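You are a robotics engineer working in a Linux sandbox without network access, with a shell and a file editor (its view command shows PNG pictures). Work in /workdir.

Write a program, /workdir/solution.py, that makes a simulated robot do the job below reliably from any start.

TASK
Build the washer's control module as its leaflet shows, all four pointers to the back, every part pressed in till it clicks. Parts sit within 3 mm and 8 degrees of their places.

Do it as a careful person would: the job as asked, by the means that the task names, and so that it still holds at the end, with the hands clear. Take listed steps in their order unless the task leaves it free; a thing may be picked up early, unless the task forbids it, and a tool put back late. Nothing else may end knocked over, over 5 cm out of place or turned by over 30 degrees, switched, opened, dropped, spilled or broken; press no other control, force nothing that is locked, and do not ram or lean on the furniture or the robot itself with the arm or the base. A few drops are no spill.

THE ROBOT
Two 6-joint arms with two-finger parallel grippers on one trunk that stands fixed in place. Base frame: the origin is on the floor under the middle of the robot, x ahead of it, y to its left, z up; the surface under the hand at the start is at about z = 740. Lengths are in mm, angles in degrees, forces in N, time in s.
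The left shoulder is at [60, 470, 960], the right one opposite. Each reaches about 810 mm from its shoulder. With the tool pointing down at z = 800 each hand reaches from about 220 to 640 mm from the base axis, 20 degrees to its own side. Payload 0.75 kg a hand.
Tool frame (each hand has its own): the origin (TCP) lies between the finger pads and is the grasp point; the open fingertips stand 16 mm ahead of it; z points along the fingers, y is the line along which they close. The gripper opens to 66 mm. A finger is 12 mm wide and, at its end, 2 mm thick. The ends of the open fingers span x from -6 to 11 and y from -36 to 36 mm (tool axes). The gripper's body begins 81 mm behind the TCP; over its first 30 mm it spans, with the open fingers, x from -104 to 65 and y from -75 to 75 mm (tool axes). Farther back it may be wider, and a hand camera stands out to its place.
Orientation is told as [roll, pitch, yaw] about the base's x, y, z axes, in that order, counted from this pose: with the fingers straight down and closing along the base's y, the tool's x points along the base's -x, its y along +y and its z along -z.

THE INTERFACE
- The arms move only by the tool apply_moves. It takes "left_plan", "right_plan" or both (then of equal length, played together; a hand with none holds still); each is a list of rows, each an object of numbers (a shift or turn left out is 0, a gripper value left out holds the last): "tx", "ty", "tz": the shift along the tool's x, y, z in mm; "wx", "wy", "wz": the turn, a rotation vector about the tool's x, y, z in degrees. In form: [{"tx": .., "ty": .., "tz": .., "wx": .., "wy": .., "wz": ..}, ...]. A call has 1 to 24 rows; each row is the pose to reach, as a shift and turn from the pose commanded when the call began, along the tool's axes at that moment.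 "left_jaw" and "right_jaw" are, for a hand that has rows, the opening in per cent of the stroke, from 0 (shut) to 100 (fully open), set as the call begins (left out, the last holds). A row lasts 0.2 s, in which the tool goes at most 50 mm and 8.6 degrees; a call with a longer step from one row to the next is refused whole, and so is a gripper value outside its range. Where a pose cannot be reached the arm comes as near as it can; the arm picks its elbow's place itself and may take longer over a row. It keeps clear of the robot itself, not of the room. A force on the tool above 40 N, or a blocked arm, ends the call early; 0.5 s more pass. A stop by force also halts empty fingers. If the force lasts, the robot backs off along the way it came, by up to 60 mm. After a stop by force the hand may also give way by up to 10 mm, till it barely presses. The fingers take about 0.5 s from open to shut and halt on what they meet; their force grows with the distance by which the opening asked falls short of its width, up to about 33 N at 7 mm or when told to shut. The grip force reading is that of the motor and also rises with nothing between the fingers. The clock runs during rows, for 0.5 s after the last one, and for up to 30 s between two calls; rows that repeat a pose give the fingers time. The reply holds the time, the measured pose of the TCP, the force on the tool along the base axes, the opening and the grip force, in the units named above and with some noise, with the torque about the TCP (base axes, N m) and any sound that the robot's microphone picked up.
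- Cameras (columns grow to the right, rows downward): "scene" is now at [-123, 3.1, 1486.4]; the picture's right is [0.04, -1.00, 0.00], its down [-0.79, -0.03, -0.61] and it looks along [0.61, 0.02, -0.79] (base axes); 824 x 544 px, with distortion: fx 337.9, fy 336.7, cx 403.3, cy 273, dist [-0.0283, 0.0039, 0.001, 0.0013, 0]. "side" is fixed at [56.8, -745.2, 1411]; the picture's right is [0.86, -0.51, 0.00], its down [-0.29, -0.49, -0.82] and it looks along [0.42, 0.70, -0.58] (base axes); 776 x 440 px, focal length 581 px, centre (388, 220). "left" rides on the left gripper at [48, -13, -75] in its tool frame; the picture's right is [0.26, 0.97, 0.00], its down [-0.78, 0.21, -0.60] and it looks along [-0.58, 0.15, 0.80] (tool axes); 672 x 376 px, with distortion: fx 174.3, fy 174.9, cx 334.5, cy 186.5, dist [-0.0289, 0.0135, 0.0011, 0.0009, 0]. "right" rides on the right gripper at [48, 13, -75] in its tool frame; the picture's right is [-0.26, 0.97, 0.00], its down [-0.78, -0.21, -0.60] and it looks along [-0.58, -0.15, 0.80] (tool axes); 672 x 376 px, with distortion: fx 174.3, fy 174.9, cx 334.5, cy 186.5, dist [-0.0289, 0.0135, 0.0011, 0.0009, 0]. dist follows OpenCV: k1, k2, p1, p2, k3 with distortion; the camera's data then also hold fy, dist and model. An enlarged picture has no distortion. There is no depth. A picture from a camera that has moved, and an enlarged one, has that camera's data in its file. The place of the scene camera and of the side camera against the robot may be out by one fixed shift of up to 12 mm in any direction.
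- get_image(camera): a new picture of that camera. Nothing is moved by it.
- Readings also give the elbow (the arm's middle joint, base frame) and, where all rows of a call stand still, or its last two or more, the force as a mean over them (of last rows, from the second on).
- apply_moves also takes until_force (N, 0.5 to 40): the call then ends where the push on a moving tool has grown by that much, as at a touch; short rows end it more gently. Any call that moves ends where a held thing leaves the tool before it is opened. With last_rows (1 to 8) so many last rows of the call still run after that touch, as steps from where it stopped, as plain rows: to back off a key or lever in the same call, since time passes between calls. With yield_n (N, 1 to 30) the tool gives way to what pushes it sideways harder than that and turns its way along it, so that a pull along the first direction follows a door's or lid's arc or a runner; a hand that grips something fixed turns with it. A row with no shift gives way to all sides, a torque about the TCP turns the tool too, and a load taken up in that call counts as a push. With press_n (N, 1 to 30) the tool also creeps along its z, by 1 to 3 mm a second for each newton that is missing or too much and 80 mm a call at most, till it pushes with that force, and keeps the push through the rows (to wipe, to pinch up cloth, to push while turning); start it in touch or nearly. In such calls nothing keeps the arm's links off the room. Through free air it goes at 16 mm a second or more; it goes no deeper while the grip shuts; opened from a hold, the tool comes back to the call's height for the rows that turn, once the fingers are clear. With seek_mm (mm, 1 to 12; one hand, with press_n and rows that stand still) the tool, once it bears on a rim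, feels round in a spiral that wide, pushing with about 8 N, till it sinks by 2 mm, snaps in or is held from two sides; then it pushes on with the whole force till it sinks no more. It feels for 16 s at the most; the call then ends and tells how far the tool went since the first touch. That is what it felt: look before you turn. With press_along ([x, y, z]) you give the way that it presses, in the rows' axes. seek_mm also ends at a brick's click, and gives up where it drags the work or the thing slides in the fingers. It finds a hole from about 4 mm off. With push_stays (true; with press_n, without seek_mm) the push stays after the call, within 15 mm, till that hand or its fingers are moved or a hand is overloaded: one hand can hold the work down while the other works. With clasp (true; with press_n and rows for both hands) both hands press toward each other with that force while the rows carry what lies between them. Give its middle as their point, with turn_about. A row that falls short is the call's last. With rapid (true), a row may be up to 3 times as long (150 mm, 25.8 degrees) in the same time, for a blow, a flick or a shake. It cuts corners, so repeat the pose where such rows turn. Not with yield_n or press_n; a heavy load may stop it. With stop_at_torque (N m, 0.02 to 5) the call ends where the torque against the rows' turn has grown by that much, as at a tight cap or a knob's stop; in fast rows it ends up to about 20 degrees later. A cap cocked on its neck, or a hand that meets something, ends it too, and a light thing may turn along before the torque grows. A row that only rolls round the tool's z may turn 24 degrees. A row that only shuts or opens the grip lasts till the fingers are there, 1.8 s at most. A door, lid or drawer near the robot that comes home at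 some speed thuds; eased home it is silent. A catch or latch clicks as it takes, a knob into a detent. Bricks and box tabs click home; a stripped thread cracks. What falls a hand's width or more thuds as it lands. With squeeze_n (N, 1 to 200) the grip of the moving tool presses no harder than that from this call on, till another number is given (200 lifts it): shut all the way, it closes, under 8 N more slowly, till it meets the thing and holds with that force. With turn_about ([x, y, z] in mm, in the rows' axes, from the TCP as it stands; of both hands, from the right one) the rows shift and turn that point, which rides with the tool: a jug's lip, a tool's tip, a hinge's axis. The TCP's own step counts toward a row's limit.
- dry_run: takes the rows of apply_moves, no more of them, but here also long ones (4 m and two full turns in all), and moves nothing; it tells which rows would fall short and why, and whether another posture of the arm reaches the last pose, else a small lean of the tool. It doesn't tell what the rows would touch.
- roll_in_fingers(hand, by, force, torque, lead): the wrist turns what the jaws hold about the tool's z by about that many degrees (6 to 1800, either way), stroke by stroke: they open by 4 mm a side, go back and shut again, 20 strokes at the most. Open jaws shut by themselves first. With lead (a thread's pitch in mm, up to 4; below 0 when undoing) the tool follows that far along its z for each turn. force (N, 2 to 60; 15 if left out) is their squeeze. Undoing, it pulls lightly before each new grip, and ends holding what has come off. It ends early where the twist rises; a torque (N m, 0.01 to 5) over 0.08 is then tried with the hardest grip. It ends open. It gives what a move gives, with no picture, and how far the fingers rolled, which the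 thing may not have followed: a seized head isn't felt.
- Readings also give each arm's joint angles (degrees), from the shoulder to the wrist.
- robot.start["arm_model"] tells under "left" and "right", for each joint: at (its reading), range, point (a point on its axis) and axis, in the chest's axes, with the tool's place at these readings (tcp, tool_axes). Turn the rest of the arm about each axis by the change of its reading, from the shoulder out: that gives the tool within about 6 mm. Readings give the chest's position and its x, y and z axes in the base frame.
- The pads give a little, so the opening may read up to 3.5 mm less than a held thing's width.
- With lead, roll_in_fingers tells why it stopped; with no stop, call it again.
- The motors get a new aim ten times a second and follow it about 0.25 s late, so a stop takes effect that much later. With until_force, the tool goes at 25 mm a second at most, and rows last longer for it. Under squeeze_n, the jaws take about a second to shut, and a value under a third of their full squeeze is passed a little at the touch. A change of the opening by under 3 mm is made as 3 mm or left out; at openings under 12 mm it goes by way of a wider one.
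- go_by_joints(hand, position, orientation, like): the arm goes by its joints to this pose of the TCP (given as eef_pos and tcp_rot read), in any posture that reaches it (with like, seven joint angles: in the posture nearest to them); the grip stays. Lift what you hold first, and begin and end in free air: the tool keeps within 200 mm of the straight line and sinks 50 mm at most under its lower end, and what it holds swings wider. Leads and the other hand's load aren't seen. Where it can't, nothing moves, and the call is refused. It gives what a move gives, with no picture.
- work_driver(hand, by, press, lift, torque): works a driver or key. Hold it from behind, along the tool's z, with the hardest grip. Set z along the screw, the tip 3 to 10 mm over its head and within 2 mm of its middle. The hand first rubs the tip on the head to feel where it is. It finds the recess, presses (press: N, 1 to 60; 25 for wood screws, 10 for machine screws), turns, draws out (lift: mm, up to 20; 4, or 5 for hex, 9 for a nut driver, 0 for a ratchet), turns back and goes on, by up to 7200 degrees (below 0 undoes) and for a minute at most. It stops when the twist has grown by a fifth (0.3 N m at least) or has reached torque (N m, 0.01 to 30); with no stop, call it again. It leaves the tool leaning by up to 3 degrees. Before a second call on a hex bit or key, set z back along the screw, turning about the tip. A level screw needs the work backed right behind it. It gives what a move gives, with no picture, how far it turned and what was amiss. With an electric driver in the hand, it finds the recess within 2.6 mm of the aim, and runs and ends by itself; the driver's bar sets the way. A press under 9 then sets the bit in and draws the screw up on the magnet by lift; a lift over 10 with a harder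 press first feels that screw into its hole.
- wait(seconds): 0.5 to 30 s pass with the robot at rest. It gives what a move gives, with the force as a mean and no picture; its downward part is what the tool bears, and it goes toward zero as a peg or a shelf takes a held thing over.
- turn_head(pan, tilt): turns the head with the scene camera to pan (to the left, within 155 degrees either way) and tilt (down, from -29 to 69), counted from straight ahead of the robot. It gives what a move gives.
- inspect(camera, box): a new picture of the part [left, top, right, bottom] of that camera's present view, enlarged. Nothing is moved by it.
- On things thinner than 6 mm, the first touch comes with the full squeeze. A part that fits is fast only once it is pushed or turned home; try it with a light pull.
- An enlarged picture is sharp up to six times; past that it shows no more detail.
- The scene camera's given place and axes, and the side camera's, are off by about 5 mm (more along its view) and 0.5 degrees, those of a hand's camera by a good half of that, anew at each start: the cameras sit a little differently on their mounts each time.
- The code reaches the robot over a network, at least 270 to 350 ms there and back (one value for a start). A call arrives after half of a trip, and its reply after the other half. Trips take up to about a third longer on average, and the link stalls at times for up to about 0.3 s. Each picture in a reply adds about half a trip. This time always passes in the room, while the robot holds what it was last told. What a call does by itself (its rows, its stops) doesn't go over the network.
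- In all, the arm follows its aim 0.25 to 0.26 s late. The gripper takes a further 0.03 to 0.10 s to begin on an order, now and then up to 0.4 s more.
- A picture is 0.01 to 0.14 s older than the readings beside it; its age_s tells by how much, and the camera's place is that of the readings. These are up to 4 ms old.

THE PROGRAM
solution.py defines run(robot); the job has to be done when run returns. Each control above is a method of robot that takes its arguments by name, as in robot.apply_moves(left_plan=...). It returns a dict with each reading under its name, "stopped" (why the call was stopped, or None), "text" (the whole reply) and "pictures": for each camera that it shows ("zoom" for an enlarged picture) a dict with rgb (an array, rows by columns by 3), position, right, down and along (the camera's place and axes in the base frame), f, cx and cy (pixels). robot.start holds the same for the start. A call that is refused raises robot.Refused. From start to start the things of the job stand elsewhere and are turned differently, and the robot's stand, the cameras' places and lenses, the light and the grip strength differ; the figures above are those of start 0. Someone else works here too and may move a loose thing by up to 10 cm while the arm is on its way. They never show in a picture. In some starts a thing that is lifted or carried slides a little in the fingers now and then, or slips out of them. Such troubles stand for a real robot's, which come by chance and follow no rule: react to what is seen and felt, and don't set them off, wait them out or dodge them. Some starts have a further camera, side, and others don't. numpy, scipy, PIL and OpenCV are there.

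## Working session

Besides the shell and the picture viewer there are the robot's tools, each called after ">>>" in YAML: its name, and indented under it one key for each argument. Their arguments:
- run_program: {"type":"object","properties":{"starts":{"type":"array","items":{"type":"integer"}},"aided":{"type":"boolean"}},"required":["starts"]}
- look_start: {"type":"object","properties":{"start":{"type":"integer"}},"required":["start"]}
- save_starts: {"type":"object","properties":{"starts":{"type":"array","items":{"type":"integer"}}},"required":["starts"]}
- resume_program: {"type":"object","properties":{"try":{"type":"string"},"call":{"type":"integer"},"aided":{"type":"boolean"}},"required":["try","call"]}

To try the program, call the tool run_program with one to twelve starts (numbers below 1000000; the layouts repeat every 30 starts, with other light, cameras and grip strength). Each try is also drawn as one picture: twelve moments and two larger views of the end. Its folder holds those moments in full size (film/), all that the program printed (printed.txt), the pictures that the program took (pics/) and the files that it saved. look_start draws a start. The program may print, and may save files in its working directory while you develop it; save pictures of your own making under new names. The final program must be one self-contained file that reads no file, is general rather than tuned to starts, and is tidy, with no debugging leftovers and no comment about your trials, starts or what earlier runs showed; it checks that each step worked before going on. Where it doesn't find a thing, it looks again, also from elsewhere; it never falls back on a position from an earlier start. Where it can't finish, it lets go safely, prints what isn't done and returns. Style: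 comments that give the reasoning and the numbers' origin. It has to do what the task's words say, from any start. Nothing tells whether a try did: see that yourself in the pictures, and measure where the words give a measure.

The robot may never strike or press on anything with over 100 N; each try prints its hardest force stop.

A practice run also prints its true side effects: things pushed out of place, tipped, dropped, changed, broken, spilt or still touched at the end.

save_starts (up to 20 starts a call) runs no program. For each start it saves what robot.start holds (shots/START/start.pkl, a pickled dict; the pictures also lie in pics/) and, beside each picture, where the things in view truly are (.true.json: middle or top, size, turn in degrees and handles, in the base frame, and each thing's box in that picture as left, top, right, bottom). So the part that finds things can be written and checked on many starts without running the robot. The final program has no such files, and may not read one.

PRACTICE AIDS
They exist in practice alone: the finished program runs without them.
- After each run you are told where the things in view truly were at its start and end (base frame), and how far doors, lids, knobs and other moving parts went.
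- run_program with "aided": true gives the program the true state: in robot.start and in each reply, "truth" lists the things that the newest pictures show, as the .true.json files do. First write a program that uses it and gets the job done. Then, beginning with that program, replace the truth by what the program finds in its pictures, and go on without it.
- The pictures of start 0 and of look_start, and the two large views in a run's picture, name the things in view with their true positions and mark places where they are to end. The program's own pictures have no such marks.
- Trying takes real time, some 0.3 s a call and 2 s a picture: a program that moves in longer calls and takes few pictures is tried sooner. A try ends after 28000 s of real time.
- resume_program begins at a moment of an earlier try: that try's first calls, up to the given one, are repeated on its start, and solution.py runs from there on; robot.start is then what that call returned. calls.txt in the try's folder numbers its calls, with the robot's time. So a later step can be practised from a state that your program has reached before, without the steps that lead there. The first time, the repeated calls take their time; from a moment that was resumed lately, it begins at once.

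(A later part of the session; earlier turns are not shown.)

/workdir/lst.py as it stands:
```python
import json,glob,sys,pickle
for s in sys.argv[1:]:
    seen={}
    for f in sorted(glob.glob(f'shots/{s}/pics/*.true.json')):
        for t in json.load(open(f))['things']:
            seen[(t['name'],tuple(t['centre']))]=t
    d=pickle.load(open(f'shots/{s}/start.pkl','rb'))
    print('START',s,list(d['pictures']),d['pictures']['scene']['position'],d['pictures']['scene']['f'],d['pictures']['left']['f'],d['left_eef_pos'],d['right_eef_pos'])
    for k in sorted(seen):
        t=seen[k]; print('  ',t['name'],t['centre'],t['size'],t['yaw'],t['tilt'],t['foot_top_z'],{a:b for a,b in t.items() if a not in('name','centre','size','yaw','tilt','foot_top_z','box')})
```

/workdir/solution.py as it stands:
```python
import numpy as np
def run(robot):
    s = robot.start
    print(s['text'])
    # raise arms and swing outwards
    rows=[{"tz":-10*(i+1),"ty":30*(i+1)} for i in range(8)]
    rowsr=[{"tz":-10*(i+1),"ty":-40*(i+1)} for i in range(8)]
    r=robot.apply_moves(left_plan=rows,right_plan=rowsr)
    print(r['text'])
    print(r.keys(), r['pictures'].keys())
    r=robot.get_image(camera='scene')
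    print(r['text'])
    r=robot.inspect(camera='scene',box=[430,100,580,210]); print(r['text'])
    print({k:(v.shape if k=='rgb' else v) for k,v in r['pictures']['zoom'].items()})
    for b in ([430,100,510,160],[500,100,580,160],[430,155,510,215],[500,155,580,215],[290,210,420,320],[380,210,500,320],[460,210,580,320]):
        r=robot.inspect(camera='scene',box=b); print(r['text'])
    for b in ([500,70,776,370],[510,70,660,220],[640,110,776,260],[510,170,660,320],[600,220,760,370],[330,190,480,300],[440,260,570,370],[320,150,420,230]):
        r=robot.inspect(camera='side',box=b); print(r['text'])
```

View /workdir/runs/003_start0/pics/003_zoom.png

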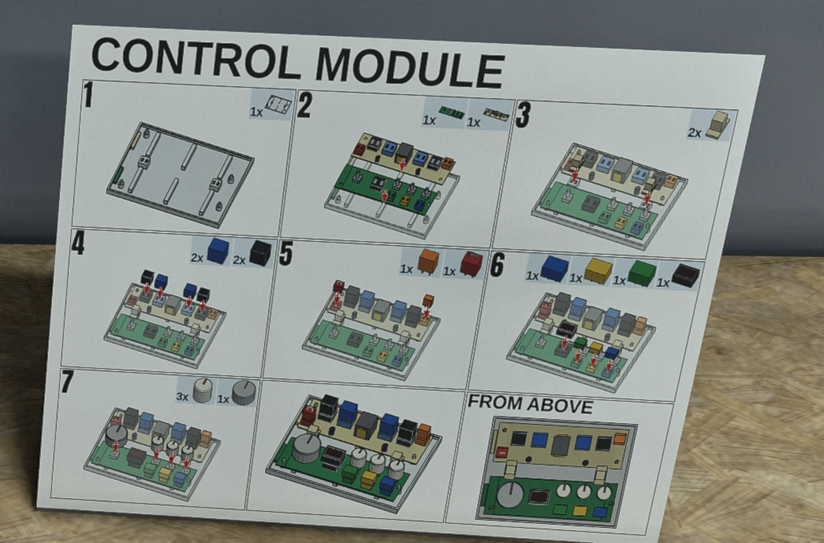

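View /workdir/runs/003_start0/pics/004_zoom.png

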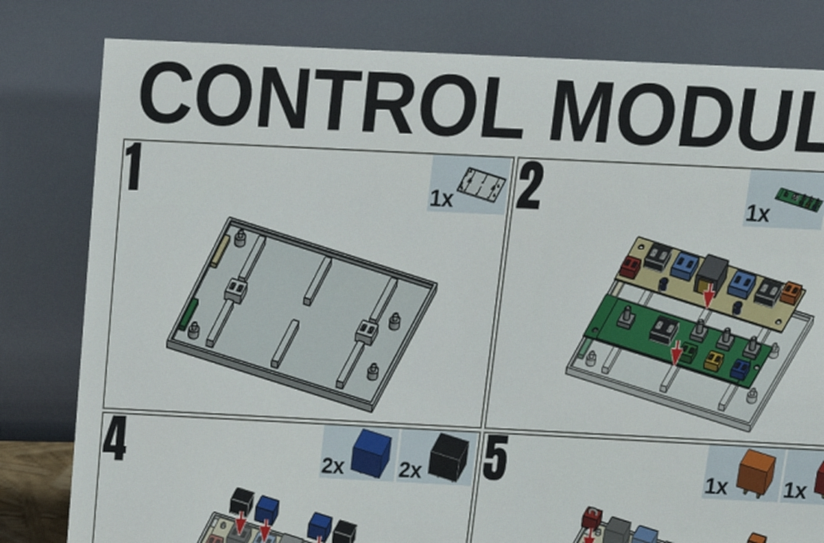

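View /workdir/runs/003_start0/pics/005_zoom.png

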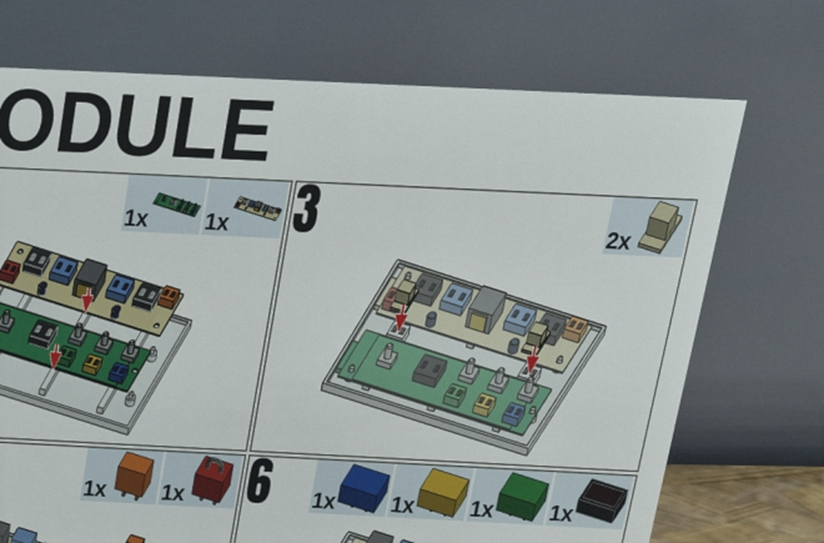

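View /workdir/runs/003_start0/pics/006_zoom.png

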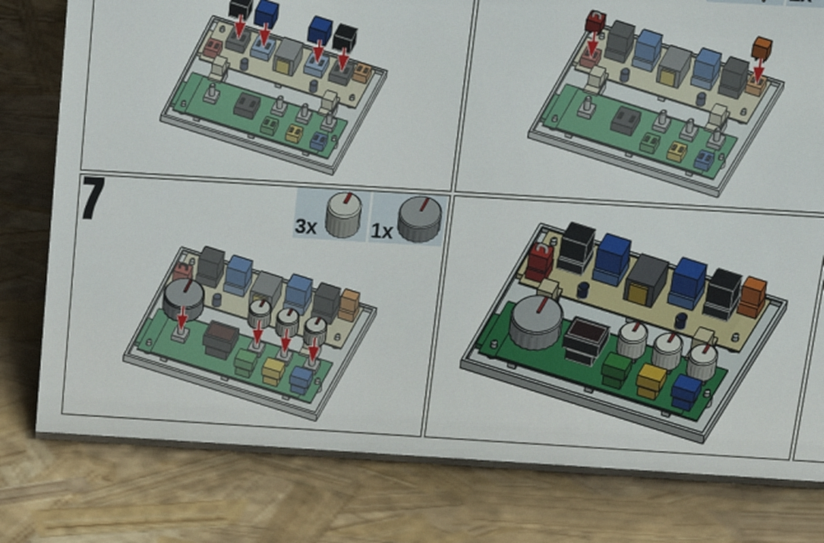

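View /workdir/runs/003_start0/pics/007_zoom.png

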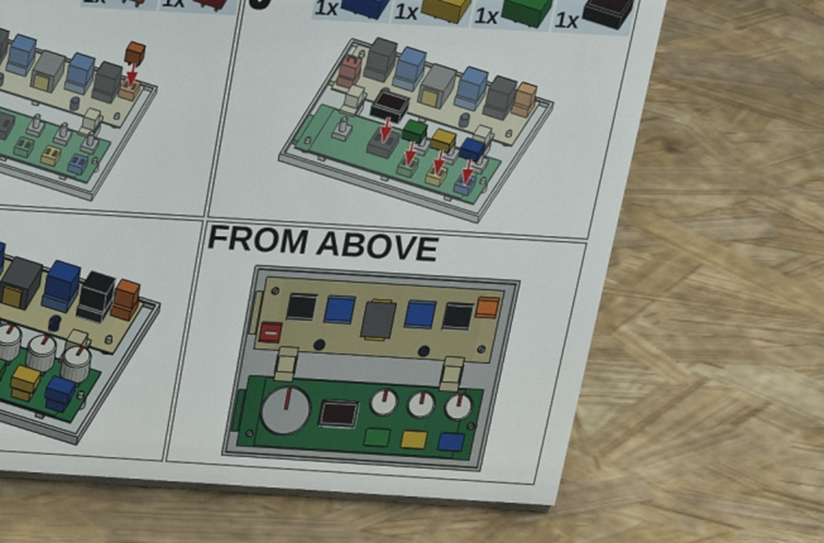

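View /workdir/runs/003_start0/pics/008_zoom.png

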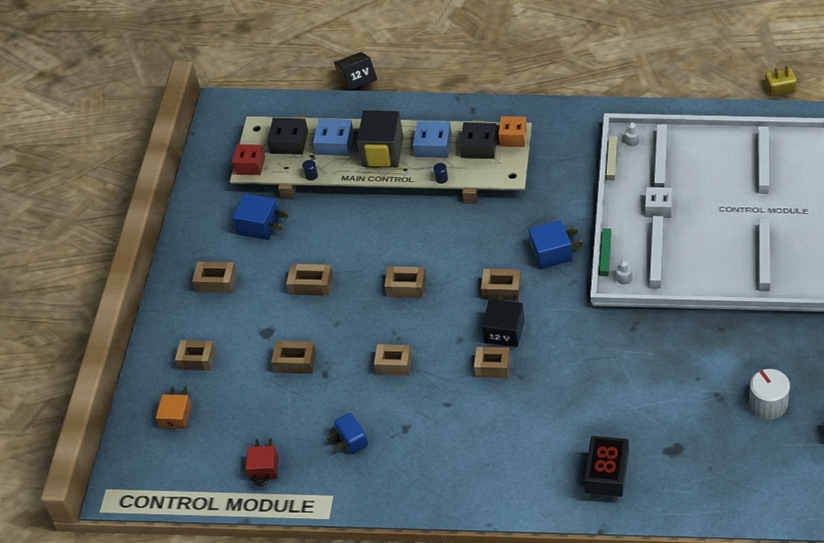

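View /workdir/runs/003_start0/pics/009_zoom.png

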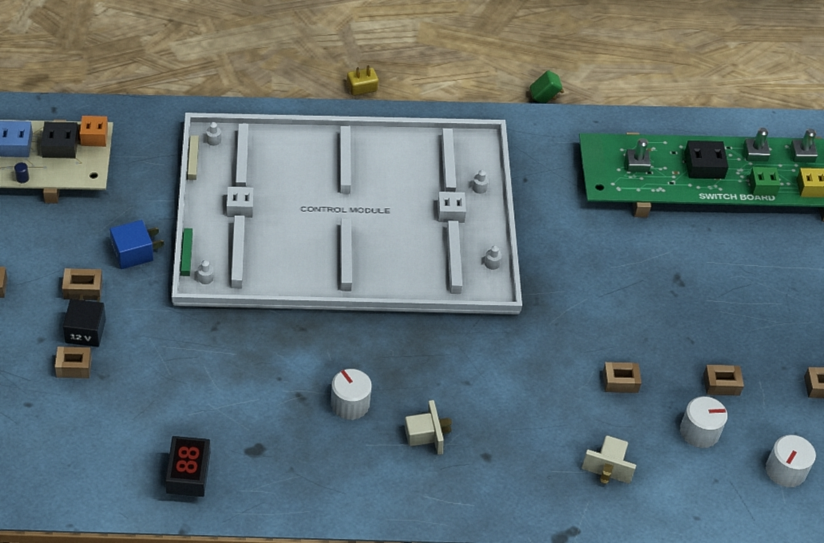

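View /workdir/runs/003_start0/pics/010_zoom.png

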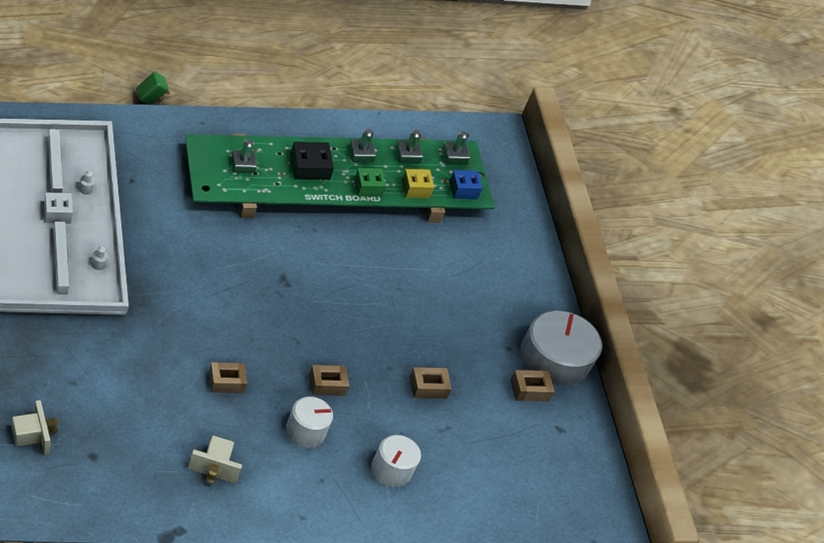

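```bash
cd /workdir; python3 lst.py $(seq 0 19) > all.txt; grep -E "START|main circ" all.txt | cut -c1-110; echo; grep -vE "START|circuit" all.txt | awk '{print}' | python3 -c "
import sys,re,collections
c=collections.Counter()
for l in sys.stdin:
    m=re.match(r'\s+([a-z \-]+) \[(.*?)\] \[(.*?)\] (\S+) (\S+) \[(.*?)\]',l)
    c[(m[1],m[5],m[6])]+=1
for k in sorted(c): print(k,c[k])
"
```

```text
START 0 ['scene', 'right', 'left', 'side'] [-123.     3.1 1486.4] 337.9 174.3 [358.9, 215.2, 998.2] [334.2, -1
   main circuit board [556.0, 200.0, 773.0] [176.0, 54.0, 24.0] -90.0 0 [761.0, 785.0] {}
START 1 ['scene', 'right', 'left', 'side'] [-114.2   23.1 1503.9] 437.3 174.3 [359.4, 213.9, 1042.4] [345.5, -
   main circuit board [656.0, 300.0, 773.0] [176.0, 54.0, 24.0] -90.0 0 [761.0, 785.0] {}
START 2 ['scene', 'right', 'left', 'side'] [-122.4   33.6 1495.9] 355.3 174.3 [374.9, 185.9, 1020.3] [339.0, -
   main circuit board [556.0, 300.0, 773.0] [176.0, 54.0, 24.0] -90.0 0 [761.0, 785.0] {}
START 3 ['scene', 'right', 'left', 'side'] [-117.9   14.  1494.8] 377.6 174.3 [351.7, 226.9, 1083.3] [330.9, -
   main circuit board [556.0, 400.0, 773.0] [176.0, 54.0, 24.0] -90.0 0 [761.0, 785.0] {}
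START 4 ['scene', 'right', 'left', 'side'] [-128.2  -19.1 1483. ] 374.7 174.3 [350.6, 48.0, 961.2] [327.1, -31
   main circuit board [556.0, 200.0, 773.0] [176.0, 54.0, 24.0] -90.0 0 [761.0, 785.0] {}
START 5 ['scene', 'right', 'left', 'side'] [-126.9   10.2 1482.5] 442.5 174.3 [391.3, 209.4, 985.8] [323.7, -1
   main circuit board [656.0, 350.0, 773.0] [176.0, 54.0, 24.0] -90.0 0 [761.0, 785.0] {}
START 6 ['scene', 'right', 'left', 'side'] [-131.    25.6 1482.1] 344.2 174.3 [344.2, 238.6, 1039.5] [350.3, -
   main circuit board [556.0, 300.0, 773.0] [176.0, 54.0, 24.0] -90.0 0 [761.0, 785.0] {}
START 7 ['scene', 'right', 'left', 'side'] [-114.9   14.7 1499.6] 450.6 174.3 [330.0, 128.4, 1043.3] [373.4, -
   main circuit board [606.0, 200.0, 773.0] [176.0, 54.0, 24.0] -90.0 0 [761.0, 785.0] {}
START 8 ['scene', 'right', 'left', 'side'] [-114.3   12.6 1500. ] 413.6 174.3 [340.3, 243.7, 1045.8] [350.1, -
   main circuit board [556.0, 300.0, 773.0] [176.0, 54.0, 24.0] -90.0 0 [761.0, 785.0] {}
START 9 ['scene', 'right', 'left', 'side'] [-134.9    7.7 1474.3] 416.6 174.3 [324.0, 143.3, 1023.9] [334.0, -
   main circuit board [556.0, 250.0, 773.0] [176.0, 54.0, 24.0] -90.0 0 [761.0, 785.0] {}
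START 10 ['scene', 'right', 'left', 'side'] [-124.2  -11.  1485.8] 343.5 174.3 [353.6, -0.5, 959.3] [321.3, -3
   main circuit board [556.0, 150.0, 773.0] [176.0, 54.0, 24.0] -90.0 0 [761.0, 785.0] {}
START 11 ['scene', 'right', 'left', 'side'] [-115.3   15.5 1499.1] 394.6 174.3 [334.2, 117.0, 984.7] [366.2, -
   main circuit board [556.0, 250.0, 773.0] [176.0, 54.0, 24.0] -90.0 0 [761.0, 785.0] {}
START 12 ['scene', 'right', 'left', 'side'] [-113.3    9.9 1501.3] 437.1 174.3 [410.7, 357.4, 1034.6] [282.4, 
   main circuit board [606.0, 300.0, 773.0] [176.0, 54.0, 24.0] -90.0 0 [761.0, 785.0] {}
START 13 ['scene', 'right', 'left', 'side'] [-1.1760e+02  1.0000e-01  1.4936e+03] 442.0 174.3 [313.5, 164.8, 1
   main circuit board [556.0, 300.0, 773.0] [176.0, 54.0, 24.0] -90.0 0 [761.0, 785.0] {}
START 14 ['scene', 'right', 'left', 'side'] [-112.2   -4.  1502.5] 361.0 174.3 [390.0, 221.5, 1031.5] [345.9, 
   main circuit board [556.0, 300.0, 773.0] [176.0, 54.0, 24.0] -90.0 0 [761.0, 785.0] {}
START 15 ['scene', 'right', 'left', 'side'] [-126.8   -7.8 1482.5] 355.3 174.3 [332.2, 123.1, 1055.8] [372.4, 
   main circuit board [556.0, 300.0, 773.0] [176.0, 54.0, 24.0] -90.0 0 [761.0, 785.0] {}
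START 16 ['scene', 'right', 'left', 'side'] [-120.4   -7.4 1490. ] 414.6 174.3 [283.1, 64.6, 1076.9] [357.0, -
   main circuit board [556.0, 200.0, 773.0] [176.0, 54.0, 24.0] -90.0 0 [761.0, 785.0] {}
START 17 ['scene', 'right', 'left', 'side'] [-118.6   26.2 1498. ] 338.5 174.3 [329.2, 131.0, 1009.8] [335.5, 
   main circuit board [556.0, 300.0, 773.0] [176.0, 54.0, 24.0] -90.0 0 [761.0, 785.0] {}
START 18 ['scene', 'right', 'left', 'side'] [-126.8  -12.9 1483.2] 373.9 174.3 [320.8, 150.9, 1033.5] [321.7, 
   main circuit board [556.0, 300.0, 773.0] [176.0, 54.0, 24.0] -90.0 0 [761.0, 785.0] {}
START 19 ['scene', 'right', 'left', 'side'] [-114.8   15.1 1499.9] 406.4 174.3 [326.5, 137.4, 1045.4] [336.7, 
   main circuit board [556.0, 300.0, 773.0] [176.0, 54.0, 24.0] -90.0 0 [761.0, 785.0] {}

('black relay', '180', '740.0, 768.0') 1
('black relay', '61', '736.0, 764.0') 2
('black relay', '74', '738.0, 768.0') 1
('black relay', '90', '740.0, 756.0') 2
('black relay', '90', '751.0, 767.0') 34
('blue relay', '101', '751.0, 772.0') 1
('blue relay', '90', '740.0, 756.0') 1
('blue relay', '90', '740.0, 760.0') 2
('blue relay', '90', '751.0, 767.0') 36
('cycle dial', '0', '751.0, 770.0') 20
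('display module', '0', '751.0, 772.0') 14
('display module', '90', '740.0, 760.0') 2
('display module', '90', '740.0, 768.0') 2
('display module', '90', '751.0, 771.0') 2
('green key', '53', '736.0, 761.0') 1
('green key', '90', '751.0, 764.0') 19
('jumper plug', '90', '740.0, 755.0') 1
('jumper plug', '90', '751.0, 763.0') 19
('nylon clip', '117', '734.0, 768.0') 1
('nylon clip', '94', '739.0, 755.0') 1
('nylon clip', '94', '750.0, 766.0') 36
('nylon clip', '98', '749.0, 766.0') 2
('option knob', '0', '740.0, 759.0') 1
('option knob', '0', '751.0, 770.0') 59
('plug-in fuse', '0', '753.0, 777.0') 1
('plug-in fuse', '90', '740.0, 750.0') 1
('plug-in fuse', '90', '751.0, 761.0') 18
```

```bash
cd /workdir; mkdir -p tmp; cat > mont.py <<'E'
import cv2,sys,numpy as np
def montage(ims,cols,out=None,w=None,labels=None):
    ims=[cv2.imread(i) if isinstance(i,str) else i for i in ims]
    if w: ims=[cv2.resize(i,(w,int(i.shape[0]*w/i.shape[1])),interpolation=cv2.INTER_AREA) for i in ims]
    H=max(i.shape[0] for i in ims);W=max(i.shape[1] for i in ims)
    rows=(len(ims)+cols-1)//cols
    M=np.zeros((rows*H,cols*W,3),np.uint8)
    for k,i in enumerate(ims):
        i=i.copy()
        if labels: cv2.putText(i,str(labels[k]),(4,16),0,0.55,(0,255,255),2)
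        M[k//cols*H:k//cols*H+i.shape[0],k%cols*W:k%cols*W+i.shape[1]]=i
    if out: cv2.imwrite(out,M)
    return M
if __name__=='__main__':
    import os
    montage(sys.argv[4:],int(sys.argv[2]),sys.argv[1],int(sys.argv[3]),[os.path.basename(a)[:-4] for a in sys.argv[4:]])
E
python3 -c "
from mont import *
montage([f'shots/{i}/pics/000_scene.png' for i in range(2,14)],4,'tmp/m.png',480,list(range(2,14)))
"
```

```text
(no output)
```

View /workdir/tmp/m.png

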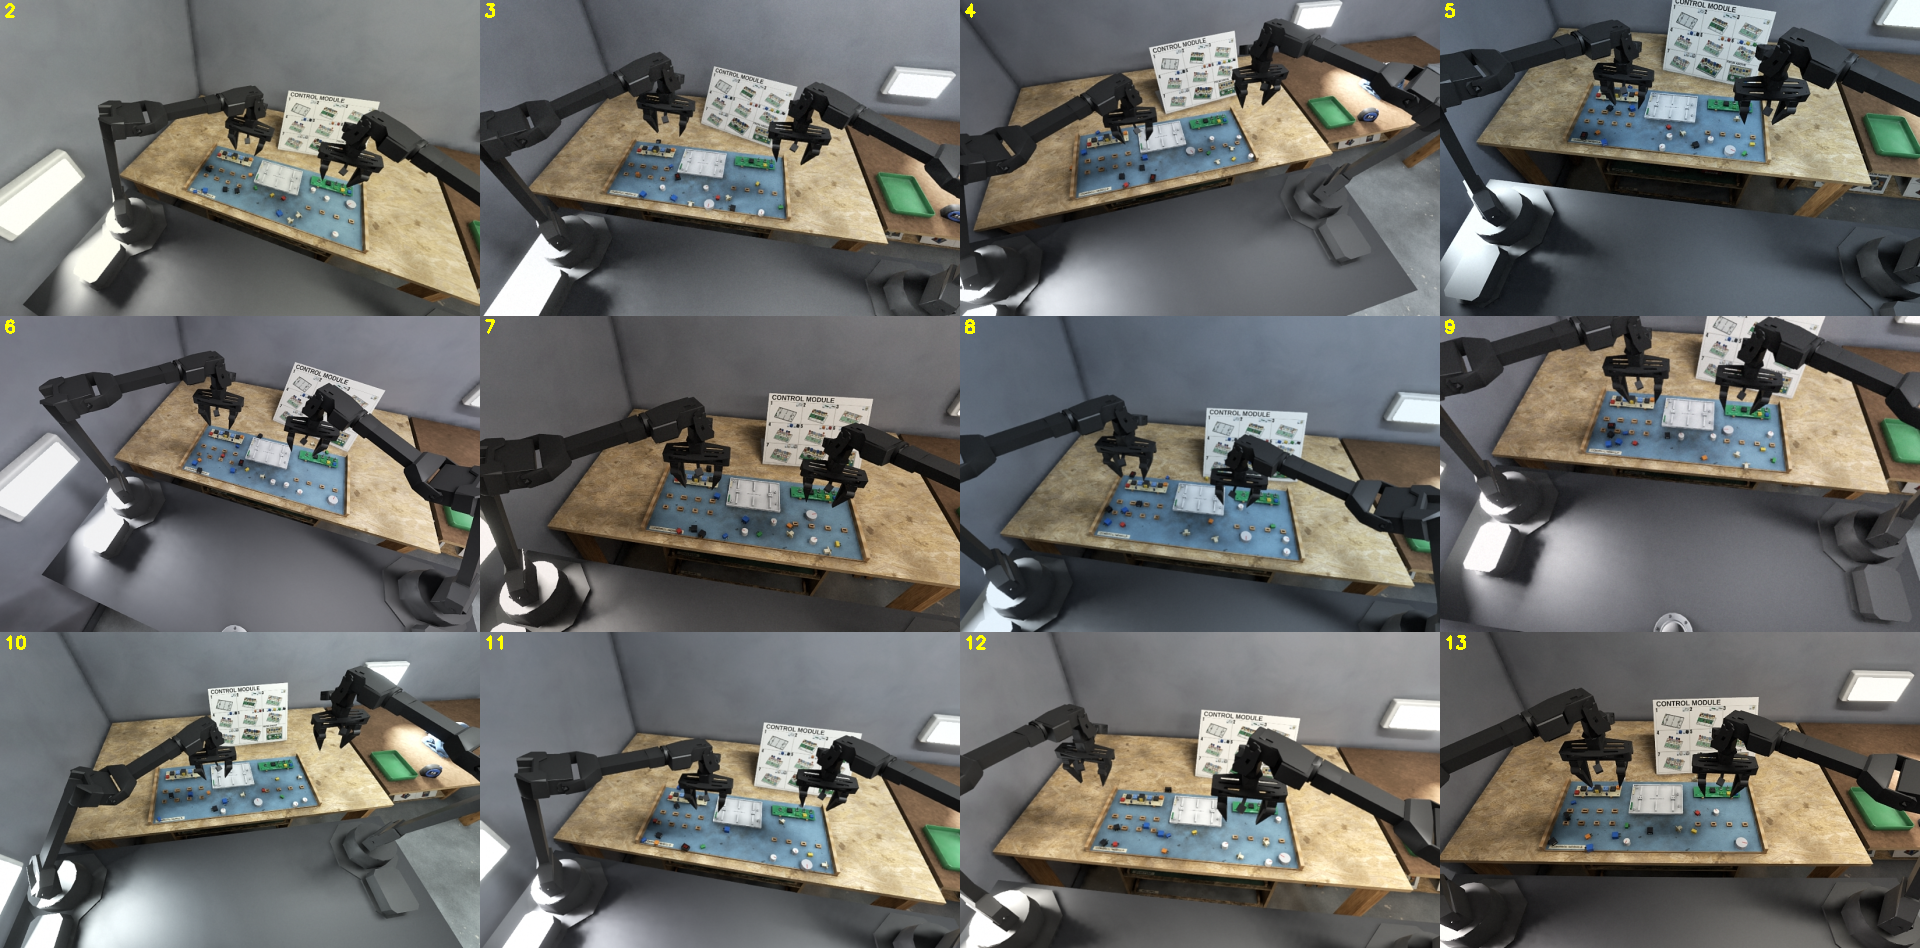

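```bash
cd /workdir
cat > dev.py <<'E'
import numpy as np, cv2, pickle, os
from scipy.spatial.transform import Rotation as Rot
R0=np.diag([-1.,1,-1])
def rpy2R(a): return Rot.from_euler('xyz',a,degrees=True).as_matrix()@R0
def R2rpy(R): return Rot.from_matrix(R@R0).as_euler('xyz',degrees=True)
def rv(v): return Rot.from_rotvec(np.radians(v)).as_matrix()
def lg(R): return np.degrees(Rot.from_matrix(R).as_rotvec())
def T_(R,p):
    T=np.eye(4);T[:3,:3]=R;T[:3,3]=p;return T
def inv(T): return T_(T[:3,:3].T,-T[:3,:3].T@T[:3,3])
def tool(p,az=0,tilt=0,roll=0):
    "tool pointing down, leaned by tilt toward azimuth az; roll 0: hand camera on the low/near side"
    return T_(rv([0,0,az])@rv([0,-tilt,0])@R0@rv([0,0,roll]),p)
class D:
    def __init__(s,robot):
        s.r=robot; s.last=robot.start; s.n=0
        s.cmd={h:s.pose(h) for h in('left','right')}
        s.log=[]
    def pose(s,h): return T_(rpy2R(s.last[h+'_tcp_rot']),s.last[h+'_eef_pos'])
    def show(s,h,tag=''):
        r=s.last;e=inv(s.cmd[h])@s.pose(h)
        print(tag,h,'t',r['clock'],'p',r[h+'_eef_pos'],r[h+'_tcp_rot'],'err',np.round(s.pose(h)[:3,3]-s.cmd[h][:3,3],1),np.round(lg(e[:3,:3]),1),'F',r[h+'_contact_force'],'op',r[h+'_opening'],r[h+'_grasp_force'],'q',r[h+'_joint angles'],r['stopped'])
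    def rows(s,h,T,step=40,ang=7,hold=0):
        d=inv(s.cmd[h])@T; w=lg(d[:3,:3]); t=d[:3,3]
        n=int(max(1,np.ceil(np.linalg.norm(t)/step),np.ceil(np.linalg.norm(w)/ang)))
        return t,w,n
    def move(s,h,T,step=40,ang=7,hold=0,jaw=None,**kw):
        while True:
            t,w,n=s.rows(h,T,step,ang)
            m=min(n,24-hold)
            rows=[dict(zip(('tx','ty','tz','wx','wy','wz'),map(float,np.r_[t,w]*(i+1)/n))) for i in range(m)]
            rows+=rows[-1:]*hold
            a={h+'_plan':rows}
            if jaw is not None: a[h+'_jaw']=jaw
            s.last=s.r.apply_moves(**a,**kw)
            s.cmd[h]=s.cmd[h]@T_(rv(w*m/n),t*m/n)
            if s.last['stopped']: 
                print('STOP',s.last['text']); s.cmd[h]=s.pose(h); break
            if m==n: break
        return s.last
    def zoom(s,cam,box,name=None):
        r=s.r.inspect(camera=cam,box=[int(b) for b in box]); p=r['pictures']['zoom']
        s.keep(p,name,cam); return p
    def image(s,cam,name=None):
        r=s.r.get_image(camera=cam); p=r['pictures'][cam]; s.keep(p,name,cam); return p
    def keep(s,p,name,cam):
        s.n+=1
        name=name or f'im{s.n:03d}'
        cv2.imwrite(name+'.png',p['rgb'][...,::-1])
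        q={k:v for k,v in p.items() if k!='rgb'}; q['cam']=cam
        q['read']={k:v for k,v in s.last.items() if k not in('pictures','text')}
        pickle.dump(q,open(name+'.pkl','wb'))
E
cat > exp.py <<'E'
def run(robot):
    import os,time
    print(os.getcwd(), os.cpu_count())
    d=D(robot)
    d.move('right',tool([340,-400,1050]))
    d.move('left',tool([380,60,900]),hold=2); d.show('left')
    d.image('left')
    d.move('left',tool([450,40,880],0,20),hold=2); d.show('left')
    d.image('left')
    r=robot.get_image(camera='side'); print(r.keys())
    # small steps
    for ax in range(3):
        for sg in (1,-1):
            for i in range(6):
                T=d.cmd['left'].copy(); T[ax,3]+=sg*1.0
                d.move('left',T); d.show('left',f'{ax} {sg}')
    d.move('left',tool([450,40,880],0,20),jaw=0,hold=3); d.show('left')
    d.image('left')
    d.zoom('left',[335-84,187-47,335+84,187+47])
    d.zoom('side',[280,60,520,260])
    d.move('left',tool([430,20,850],0,10),hold=2); d.show('left')
    d.move('left',tool([430,20,772],0,10),step=15,hold=2); d.show('left')
    d.image('left')
    d.zoom('side',[280,100,520,300])
    d.zoom('scene',[370,200,500,290])
    d.move('left',tool([480,20,772],0,10),step=5,until_force=15); d.show('left')
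    d.image('left')
    d.zoom('side',[280,100,520,300])
    d.zoom('scene',[370,200,500,290])
E
cat dev.py exp.py > solution.py
```

```text
(no output)
```

>>> run_program:
  starts: [0]

```text
start 0: the program ran to its end; ended at 62 s after 55 calls; force stops 0; side effects: none; picture: runs/004_start0/film.png
truly, at the start (base frame, mm): nylon clip middle [368.0, -73.0, 758.0], turned 99.0 degrees; nylon clip middle [350.0, -167.0, 758.0], turned -19.0 degrees; main circuit board middle [556.0, 200.0, 773.0], turned -90.0 degrees; knob circuit board middle [556.0, -260.0, 772.0], turned -90.0 degrees; black relay middle [639.0, 232.0, 750.0], turned -58.0 degrees; blue relay middle [504.0, 265.0, 759.0], turned 170.0 degrees; blue relay middle [490.0, 90.0, 759.0], turned -159.0 degrees; black relay middle [435.0, 116.0, 759.0], turned -97.0 degrees; jumper plug middle [340.0, 236.0, 757.0], turned -84.0 degrees; plug-in fuse middle [372.0, 289.0, 756.0], turned -90.0 degrees; cycle dial middle [429.0, -364.0, 760.0], turned -112.0 degrees; option knob middle [375.0, -219.0, 760.0], turned -175.0 degrees; option knob middle [387.0, -32.0, 760.0], turned -58.0 degrees; option knob middle [352.0, -261.0, 760.0], turned 57.0 degrees; display module middle [335.0, 53.0, 761.0], turned -4.0 degrees; green key middle [634.0, -160.0, 748.0], turned -82.0 degrees
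truly, at the end (base frame, mm): nylon clip middle [368.0, -73.0, 758.0], turned 99.0 degrees; nylon clip middle [350.0, -167.0, 758.0], turned -19.0 degrees; main circuit board middle [556.0, 200.0, 773.0], turned -90.0 degrees; knob circuit board middle [556.0, -260.0, 772.0], turned -90.0 degrees; black relay middle [639.0, 232.0, 750.0], turned -58.0 degrees; blue relay middle [504.0, 265.0, 759.0], turned 170.0 degrees; blue relay middle [490.0, 90.0, 759.0], turned -159.0 degrees; black relay middle [435.0, 116.0, 759.0], turned -97.0 degrees; jumper plug middle [340.0, 236.0, 757.0], turned -84.0 degrees; plug-in fuse middle [372.0, 289.0, 756.0], turned -90.0 degrees; cycle dial middle [429.0, -364.0, 760.0], turned -112.0 degrees; option knob middle [375.0, -219.0, 760.0], turned -175.0 degrees; option knob middle [387.0, -32.0, 760.0], turned -58.0 degrees; option knob middle [352.0, -261.0, 760.0], turned 57.0 degrees; display module middle [335.0, 53.0, 761.0], turned -4.0 degrees; green key middle [634.0, -160.0, 748.0], turned -82.0 degrees
 -17.6, 65.3, 59.0] None
2 -1 left t 44.2 p [449.5, 41.5, 877.9] [0.7, -19.6, -0.2] err [-0.5  1.5 -5.1] [-0.6  0.4  0.2] F [0.5, 0.1, 0.8] op 66.1 0.1 q [53.2, 42.7, 0.0, 61.5, -17.6, 65.2, 59.0] None
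2 -1 left t 45.3 p [449.7, 41.1, 878.0] [0.6, -19.7, -0.2] err [-0.3  1.1 -4. ] [-0.5  0.3  0.2] F [0.0, 0.4, 0.5] op 66.1 0.0 q [53.2, 42.7, 0.0, 61.5, -17.6, 65.2, 59.0] None
2 -1 left t 46.4 p [449.9, 40.9, 878.0] [0.6, -19.7, -0.2] err [-0.1  0.9 -3. ] [-0.5  0.3  0.2] F [-1.8, 1.0, 1.3] op 66.1 0.0 q [53.2, 42.8, 0.0, 61.5, -17.6, 65.1, 59.0] None
2 -1 left t 47.4 p [450.3, 40.1, 878.3] [0.4, -19.8, -0.2] err [ 0.3  0.1 -1.7] [-0.3  0.2  0.2] F [1.4, -2.7, 1.2] op 66.1 0.0 q [53.2, 42.8, 0.0, 61.5, -17.6, 64.9, 59.0] None
 left t 49.5 p [450.4, 40.1, 878.3] [0.4, -19.9, -0.2] err [ 0.4  0.1 -1.7] [-0.3  0.1  0.2] F [-2.1, 2.7, 0.3] op 0.0 25.5 q [53.2, 42.8, 0.0, 61.5, -17.7, 64.9, 59.0] None
 left t 53.0 p [431.0, 21.7, 853.2] [0.0, -10.3, 0.2] err [1.  1.7 3.2] [-0.  -0.3 -0.2] F [-6.0, 7.2, -0.3] op 0.0 25.4 q [53.2, 49.3, 0.0, 52.3, -8.6, 72.4, 55.6] None
 left t 55.4 p [432.7, 17.7, 779.6] [-0.4, -10.5, 0.0] err [ 2.7 -2.3  7.6] [ 0.4 -0.5  0. ] F [1.3, -1.9, 2.1] op 0.0 25.4 q [53.3, 55.6, 0.0, 54.7, -9.1, 63.4, 56.8] None
STOP clock: 60.5
left_eef_pos: [476.0, 18.5, 771.2]
left_tcp_rot: [0.1, -9.6, -0.2]
left_contact_force: [6.2, -6.6, -0.6]
left_moment: [0.11, 0.06, -0.01]
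left_opening: 0.0
left_grasp_force: 25.1
left_joint angles: [49.7, 65.9, 0.0, 35.7, -7.7, 72.4, 51.5]
left_elbow: [253.1, 243.0, 1028.0]
right_eef_pos: [339.5, -400.1, 1048.5]
right_tcp_rot: [0.9, 0.3, -0.1]
right_contact_force: [0.3, 0.8, 0.8]
right_moment: [-0.03, 0.14, -0.01]
right_opening: 66.1
right_grasp_force: 0.0
right_joint angles: [13.3, -13.3, 0.0, 106.7, 1.0, 86.8, 13.3]
right_elbow: [49.1, -473.1, 1266.0]
left joints allow a turn about the tool's z of: [220.0, -120.0]
chest position: [-0.0, 0.0, 960.1]
chest axes: [[1.0, 0.0, 0.0], [0.0, 1.0, 0.0], [0.0, 0.0, 1.0]]
head pan, tilt: [2.1, 52.5]
stopped in row 10 (left hand): the force on the tool changed by as much as was asked; the commanded pose now lies on the row's line, as far along as the tool got
 left t 60.5 p [476.0, 18.5, 771.2] [0.1, -9.6, -0.2] err [0. 0. 0.] [0. 0. 0.] F [6.2, -6.6, -0.6] op 0.0 25.1 q [49.7, 65.9, 0.0, 35.7, -7.7, 72.4, 51.5] stopped in row 10 (left hand): the force on the tool changed by as much as was asked; the commanded pose now lies on the row's line, as far along as the tool got
```

```bash
cd /workdir; R=$(ls -d runs/* | tail -1); ls $R; cat $R/printed.txt | cut -c1-220
```

```text
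calls.txt
film
film.png
im001.pkl
im001.png
im002.pkl
im002.png
im003.pkl
im003.png
im004.pkl
im004.png
im005.pkl
im005.png
im006.pkl
im006.png
im007.pkl
im007.png
im008.pkl
im008.png
im009.pkl
im009.png
im010.pkl
im010.png
im011.pkl
im011.png
pics
printed.txt
solution.py
/workdir/runs/004_start0 2
 left t 4.7 p [380.5, 61.8, 903.0] [0.0, -0.2, 0.2] err [0.5 1.8 3. ] [-0.  -0.2 -0.2] F [-5.4, 7.5, -0.8] op 66.1 0.2 q [51.9, 36.3, 0.0, 66.0, -0.1, 77.6, 52.1] None
 left t 7.1 p [450.7, 42.2, 882.9] [0.2, -19.7, -0.1] err [0.7 2.2 2.9] [-0.2  0.3  0.1] F [-6.0, 7.3, -0.4] op 66.1 0.0 q [52.9, 42.1, 0.0, 61.7, -17.3, 65.2, 58.6] None
dict_keys(['stopped', 'text', 'taken', 'pictures'])
0 1 left t 9.3 p [450.9, 41.5, 882.4] [0.1, -19.7, -0.1] err [-0.1  1.5  2.4] [-0.1  0.3  0.1] F [-5.7, 7.8, -0.2] op 66.1 0.0 q [53.0, 42.3, 0.0, 61.5, -17.3, 65.1, 58.6] None
0 1 left t 10.5 p [451.3, 41.0, 882.7] [0.0, -19.8, -0.1] err [-0.7  1.   2.7] [0.  0.2 0.1] F [-5.9, 7.3, -0.4] op 66.1 0.0 q [53.0, 42.3, 0.0, 61.4, -17.3, 65.1, 58.6] None
0 1 left t 11.6 p [451.7, 40.4, 882.1] [0.0, -19.8, -0.1] err [-1.3  0.4  2.1] [0.  0.2 0.1] F [-5.9, 8.0, 0.0] op 66.1 0.0 q [53.0, 42.5, 0.0, 61.2, -17.3, 65.1, 58.6] None
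0 1 left t 12.7 p [451.9, 40.2, 882.3] [-0.1, -19.8, 0.0] err [-2.1  0.2  2.3] [ 0.1  0.2 -0. ] F [-5.3, 7.2, 0.1] op 66.1 0.0 q [53.0, 42.5, 0.0, 61.1, -17.3, 65.1, 58.6] None
0 1 left t 13.8 p [452.7, 39.1, 882.8] [-0.2, -20.0, -0.1] err [-2.3 -0.9  2.8] [0.2 0.  0.1] F [-6.4, 9.4, 0.3] op 66.1 0.0 q [53.0, 42.7, 0.0, 60.8, -17.3, 65.1, 58.5] None
0 1 left t 14.8 p [453.8, 39.2, 882.0] [-0.2, -20.0, -0.1] err [-2.2 -0.8  2. ] [0.2 0.  0.1] F [-5.9, 8.2, -0.6] op 66.1 0.1 q [52.9, 42.8, 0.0, 60.6, -17.3, 65.1, 58.4] None
0 -1 left t 15.9 p [454.0, 39.1, 882.1] [-0.2, -20.0, -0.1] err [-1.  -0.9  2.1] [0.2 0.  0.1] F [-5.0, 5.7, -0.1] op 66.1 0.0 q [52.9, 42.9, 0.0, 60.5, -17.3, 65.1, 58.4] None
0 -1 left t 17.0 p [454.1, 39.0, 882.1] [-0.2, -20.0, -0.1] err [ 0.1 -1.   2.1] [0.2 0.  0.1] F [1.5, -1.6, 1.8] op 66.1 0.0 q [52.9, 42.9, 0.0, 60.5, -17.3, 65.1, 58.4] None
0 -1 left t 18.1 p [454.0, 39.2, 881.7] [-0.2, -20.0, -0.1] err [ 1.  -0.8  1.7] [0.2 0.  0.1] F [0.8, -1.0, 1.5] op 66.1 0.0 q [52.9, 42.9, 0.0, 60.5, -17.3, 65.1, 58.4] None
0 -1 left t 19.2 p [453.9, 39.2, 881.5] [-0.1, -19.9, -0.1] err [ 1.9 -0.8  1.5] [0.1 0.1 0.1] F [0.0, -1.4, 0.7] op 66.1 0.0 q [52.9, 42.9, 0.0, 60.5, -17.3, 65.1, 58.4] None
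0 -1 left t 20.2 p [453.3, 39.9, 880.8] [0.0, -19.8, 0.0] err [ 2.3 -0.1  0.8] [0.  0.2 0. ] F [2.4, -3.5, 1.0] op 66.1 0.1 q [52.9, 42.9, 0.0, 60.7, -17.3, 65.1, 58.6] None
0 -1 left t 21.3 p [452.2, 40.2, 879.0] [0.1, -19.7, 0.0] err [ 2.2  0.2 -1. ] [-0.1  0.3  0. ] F [2.3, -4.4, 1.4] op 66.1 0.0 q [52.9, 42.9, 0.0, 61.0, -17.3, 65.0, 58.7] None
1 1 left t 22.4 p [451.7, 40.4, 877.3] [0.2, -19.6, -0.1] err [ 1.7 -0.6 -2.7] [-0.2  0.4  0.1] F [3.2, -4.5, 0.8] op 66.1 0.1 q [53.0, 42.9, 0.0, 61.3, -17.3, 64.9, 58.7] None
1 1 left t 23.5 p [450.2, 42.2, 873.6] [0.6, -19.4, -0.3] err [ 0.2  0.2 -6.4] [-0.5  0.6  0.3] F [4.3, -5.9, 0.7] op 66.1 0.1 q [53.0, 42.9, 0.0, 62.0, -17.3, 64.6, 58.8] None
1 1 left t 24.6 p [450.0, 42.4, 873.4] [0.6, -19.4, -0.3] err [ 0.  -0.6 -6.6] [-0.5  0.6  0.3] F [4.8, -6.0, 0.4] op 66.1 0.1 q [53.0, 42.9, 0.0, 62.1, -17.4, 64.5, 58.8] None
1 1 left t 25.7 p [449.4, 43.1, 871.2] [0.7, -19.3, -0.4] err [-0.6 -0.9 -8.8] [-0.6  0.7  0.4] F [4.5, -7.0, 0.1] op 66.1 0.0 q [53.0, 42.9, 0.0, 62.5, -17.4, 64.3, 58.8] None
1 1 left t 26.8 p [448.4, 44.3, 868.9] [0.9, -19.1, -0.6] err [ -1.6  -0.7 -11.1] [-0.7  0.9  0.6] F [4.5, -7.4, 0.5] op 66.1 0.0 q [53.0, 42.9, 0.0, 62.9, -17.4, 64.0, 58.8] None
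1 1 left t 27.9 p [448.0, 45.1, 867.0] [1.0, -19.0, -0.7] err [ -2.   -0.9 -13. ] [-0.8  1.   0.7] F [5.5, -6.2, -0.1] op 66.1 0.0 q [52.9, 42.9, 0.0, 63.3, -17.4, 63.8, 58.7] None
1 -1 left t 29.0 p [447.9, 45.4, 866.9] [1.0, -19.0, -0.7] err [ -2.1   0.4 -13.1] [-0.8  1.   0.7] F [1.3, -1.9, -0.6] op 66.1 0.1 q [52.9, 42.8, 0.0, 63.4, -17.4, 63.8, 58.8] None
1 -1 left t 30.0 p [448.1, 45.3, 867.2] [1.0, -19.1, -0.6] err [ -1.9   1.3 -12.8] [-0.8  0.9  0.6] F [-1.0, 1.2, -2.5] op 66.1 0.1 q [52.9, 42.8, 0.0, 63.4, -17.4, 63.8, 58.8] None
1 -1 left t 31.1 p [448.3, 45.5, 868.0] [1.0, -19.1, -0.6] err [ -1.7   2.5 -12. ] [-0.8  0.9  0.6] F [-2.8, 3.9, -1.9] op 66.1 0.1 q [52.9, 42.8, 0.0, 63.2, -17.4, 64.0, 58.8] None
1 -1 left t 32.2 p [449.5, 44.0, 871.2] [0.7, -19.3, -0.4] err [-0.5  2.  -8.8] [-0.6  0.7  0.4] F [-3.8, 5.5, -1.5] op 66.1 0.0 q [52.9, 42.8, 0.0, 62.7, -17.4, 64.2, 58.8] None
1 -1 left t 33.3 p [449.6, 43.7, 871.6] [0.7, -19.3, -0.4] err [-0.4  2.7 -8.4] [-0.6  0.7  0.4] F [-3.5, 4.4, -0.1] op 66.1 0.1 q [52.9, 42.8, 0.0, 62.6, -17.4, 64.2, 58.8] None
1 -1 left t 34.3 p [450.2, 42.8, 873.8] [0.6, -19.4, -0.3] err [ 0.2  2.8 -6.2] [-0.5  0.6  0.3] F [-3.9, 6.6, -0.8] op 66.1 0.1 q [52.9, 42.8, 0.0, 62.2, -17.4, 64.5, 58.8] None
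2 1 left t 35.4 p [450.1, 42.8, 874.1] [0.6, -19.4, -0.3] err [ 0.1  2.8 -6.9] [-0.5  0.6  0.3] F [-3.4, 4.5, -1.9] op 66.1 0.0 q [53.0, 42.8, 0.0, 62.1, -17.4, 64.6, 58.8] None
2 1 left t 36.6 p [449.9, 42.6, 875.2] [0.7, -19.5, -0.3] err [-0.1  2.6 -6.8] [-0.6  0.5  0.3] F [-4.0, 5.5, -1.6] op 66.1 0.0 q [53.0, 42.8, 0.0, 62.0, -17.5, 64.8, 58.8] None
2 1 left t 37.6 p [450.0, 41.8, 876.4] [0.6, -19.6, -0.2] err [-0.   1.8 -6.6] [-0.5  0.4  0.2] F [-0.6, 3.5, -0.3] op 66.1 0.1 q [53.1, 42.8, 0.0, 61.7, -17.6, 64.9, 59.0] None
2 1 left t 38.8 p [450.0, 41.7, 876.5] [0.6, -19.7, -0.2] err [-0.   1.7 -7.5] [-0.5  0.3  0.2] F [-0.9, 1.6, -1.1] op 66.1 0.0 q [53.1, 42.8, 0.0, 61.7, -17.6, 64.9, 59.0] None
2 1 left t 39.9 p [449.8, 42.0, 876.7] [0.7, -19.6, -0.2] err [-0.2  2.  -8.3] [-0.6  0.4  0.2] F [-1.3, 3.0, -1.0] op 66.1 0.1 q [53.1, 42.8, 0.0, 61.7, -17.6, 65.1, 59.0] None
2 1 left t 40.9 p [449.3, 42.0, 877.1] [0.8, -19.5, -0.2] err [-0.7  2.  -8.9] [-0.7  0.5  0.2] F [-3.4, 4.7, -1.9] op 66.1 0.1 q [53.2, 42.8, 0.0, 61.6, -17.6, 65.3, 59.0] None
2 -1 left t 42.0 p [449.4, 41.7, 877.6] [0.8, -19.6, -0.2] err [-0.6  1.7 -7.4] [-0.7  0.4  0.2] F [-3.5, 4.9, -0.3] op 66.1 0.1 q [53.2, 42.8, 0.0, 61.5, -17.6, 65.3, 59.0] None
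2 -1 left t 43.1 p [449.4, 41.8, 877.8] [0.8, -19.6, -0.2] err [-0.6  1.8 -6.2] [-0.7  0.4  0.2] F [1.3, -0.6, 0.2] op 66.1 0.2 q [53.2, 42.8, 0.0, 61.5, -17.6, 65.3, 59.0] None
2 -1 left t 44.2 p [449.5, 41.5, 877.9] [0.7, -19.6, -0.2] err [-0.5  1.5 -5.1] [-0.6  0.4  0.2] F [0.5, 0.1, 0.8] op 66.1 0.1 q [53.2, 42.7, 0.0, 61.5, -17.6, 65.2, 59.0] None
2 -1 left t 45.3 p [449.7, 41.1, 878.0] [0.6, -19.7, -0.2] err [-0.3  1.1 -4. ] [-0.5  0.3  0.2] F [0.0, 0.4, 0.5] op 66.1 0.0 q [53.2, 42.7, 0.0, 61.5, -17.6, 65.2, 59.0] None
2 -1 left t 46.4 p [449.9, 40.9, 878.0] [0.6, -19.7, -0.2] err [-0.1  0.9 -3. ] [-0.5  0.3  0.2] F [-1.8, 1.0, 1.3] op 66.1 0.0 q [53.2, 42.8, 0.0, 61.5, -17.6, 65.1, 59.0] None
2 -1 left t 47.4 p [450.3, 40.1, 878.3] [0.4, -19.8, -0.2] err [ 0.3  0.1 -1.7] [-0.3  0.2  0.2] F [1.4, -2.7, 1.2] op 66.1 0.0 q [53.2, 42.8, 0.0, 61.5, -17.6, 64.9, 59.0] None
 left t 49.5 p [450.4, 40.1, 878.3] [0.4, -19.9, -0.2] err [ 0.4  0.1 -1.7] [-0.3  0.1  0.2] F [-2.1, 2.7, 0.3] op 0.0 25.5 q [53.2, 42.8, 0.0, 61.5, -17.7, 64.9, 59.0] None
 left t 53.0 p [431.0, 21.7, 853.2] [0.0, -10.3, 0.2] err [1.  1.7 3.2] [-0.  -0.3 -0.2] F [-6.0, 7.2, -0.3] op 0.0 25.4 q [53.2, 49.3, 0.0, 52.3, -8.6, 72.4, 55.6] None
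 left t 55.4 p [432.7, 17.7, 779.6] [-0.4, -10.5, 0.0] err [ 2.7 -2.3  7.6] [ 0.4 -0.5  0. ] F [1.3, -1.9, 2.1] op 0.0 25.4 q [53.3, 55.6, 0.0, 54.7, -9.1, 63.4, 56.8] None
STOP clock: 60.5
left_eef_pos: [476.0, 18.5, 771.2]
left_tcp_rot: [0.1, -9.6, -0.2]
left_contact_force: [6.2, -6.6, -0.6]
left_moment: [0.11, 0.06, -0.01]
left_opening: 0.0
left_grasp_force: 25.1
left_joint angles: [49.7, 65.9, 0.0, 35.7, -7.7, 72.4, 51.5]
left_elbow: [253.1, 243.0, 1028.0]
right_eef_pos: [339.5, -400.1, 1048.5]
right_tcp_rot: [0.9, 0.3, -0.1]
right_contact_force: [0.3, 0.8, 0.8]
right_moment: [-0.03, 0.14, -0.01]
right_opening: 66.1
right_grasp_force: 0.0
right_joint angles: [13.3, -13.3, 0.0, 106.7, 1.0, 86.8, 13.3]
right_elbow: [49.1, -473.1, 1266.0]
left joints allow a turn about the tool's z of: [220.0, -120.0]
chest position: [-0.0, 0.0, 960.1]
chest axes: [[1.0, 0.0, 0.0], [0.0, 1.0, 0.0], [0.0, 0.0, 1.0]]
head pan, tilt: [2.1, 52.5]
stopped in row 10 (left hand): the force on the tool changed by as much as was asked; the commanded pose now lies on the row's line, as far along as the tool got
 left t 60.5 p [476.0, 18.5, 771.2] [0.1, -9.6, -0.2] err [0. 0. 0.] [0. 0. 0.] F [6.2, -6.6, -0.6] op 0.0 25.1 q [49.7, 65.9, 0.0, 35.7, -7.7, 72.4, 51.5] stopped in row 10 (left hand): the force on the tool changed by 
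```

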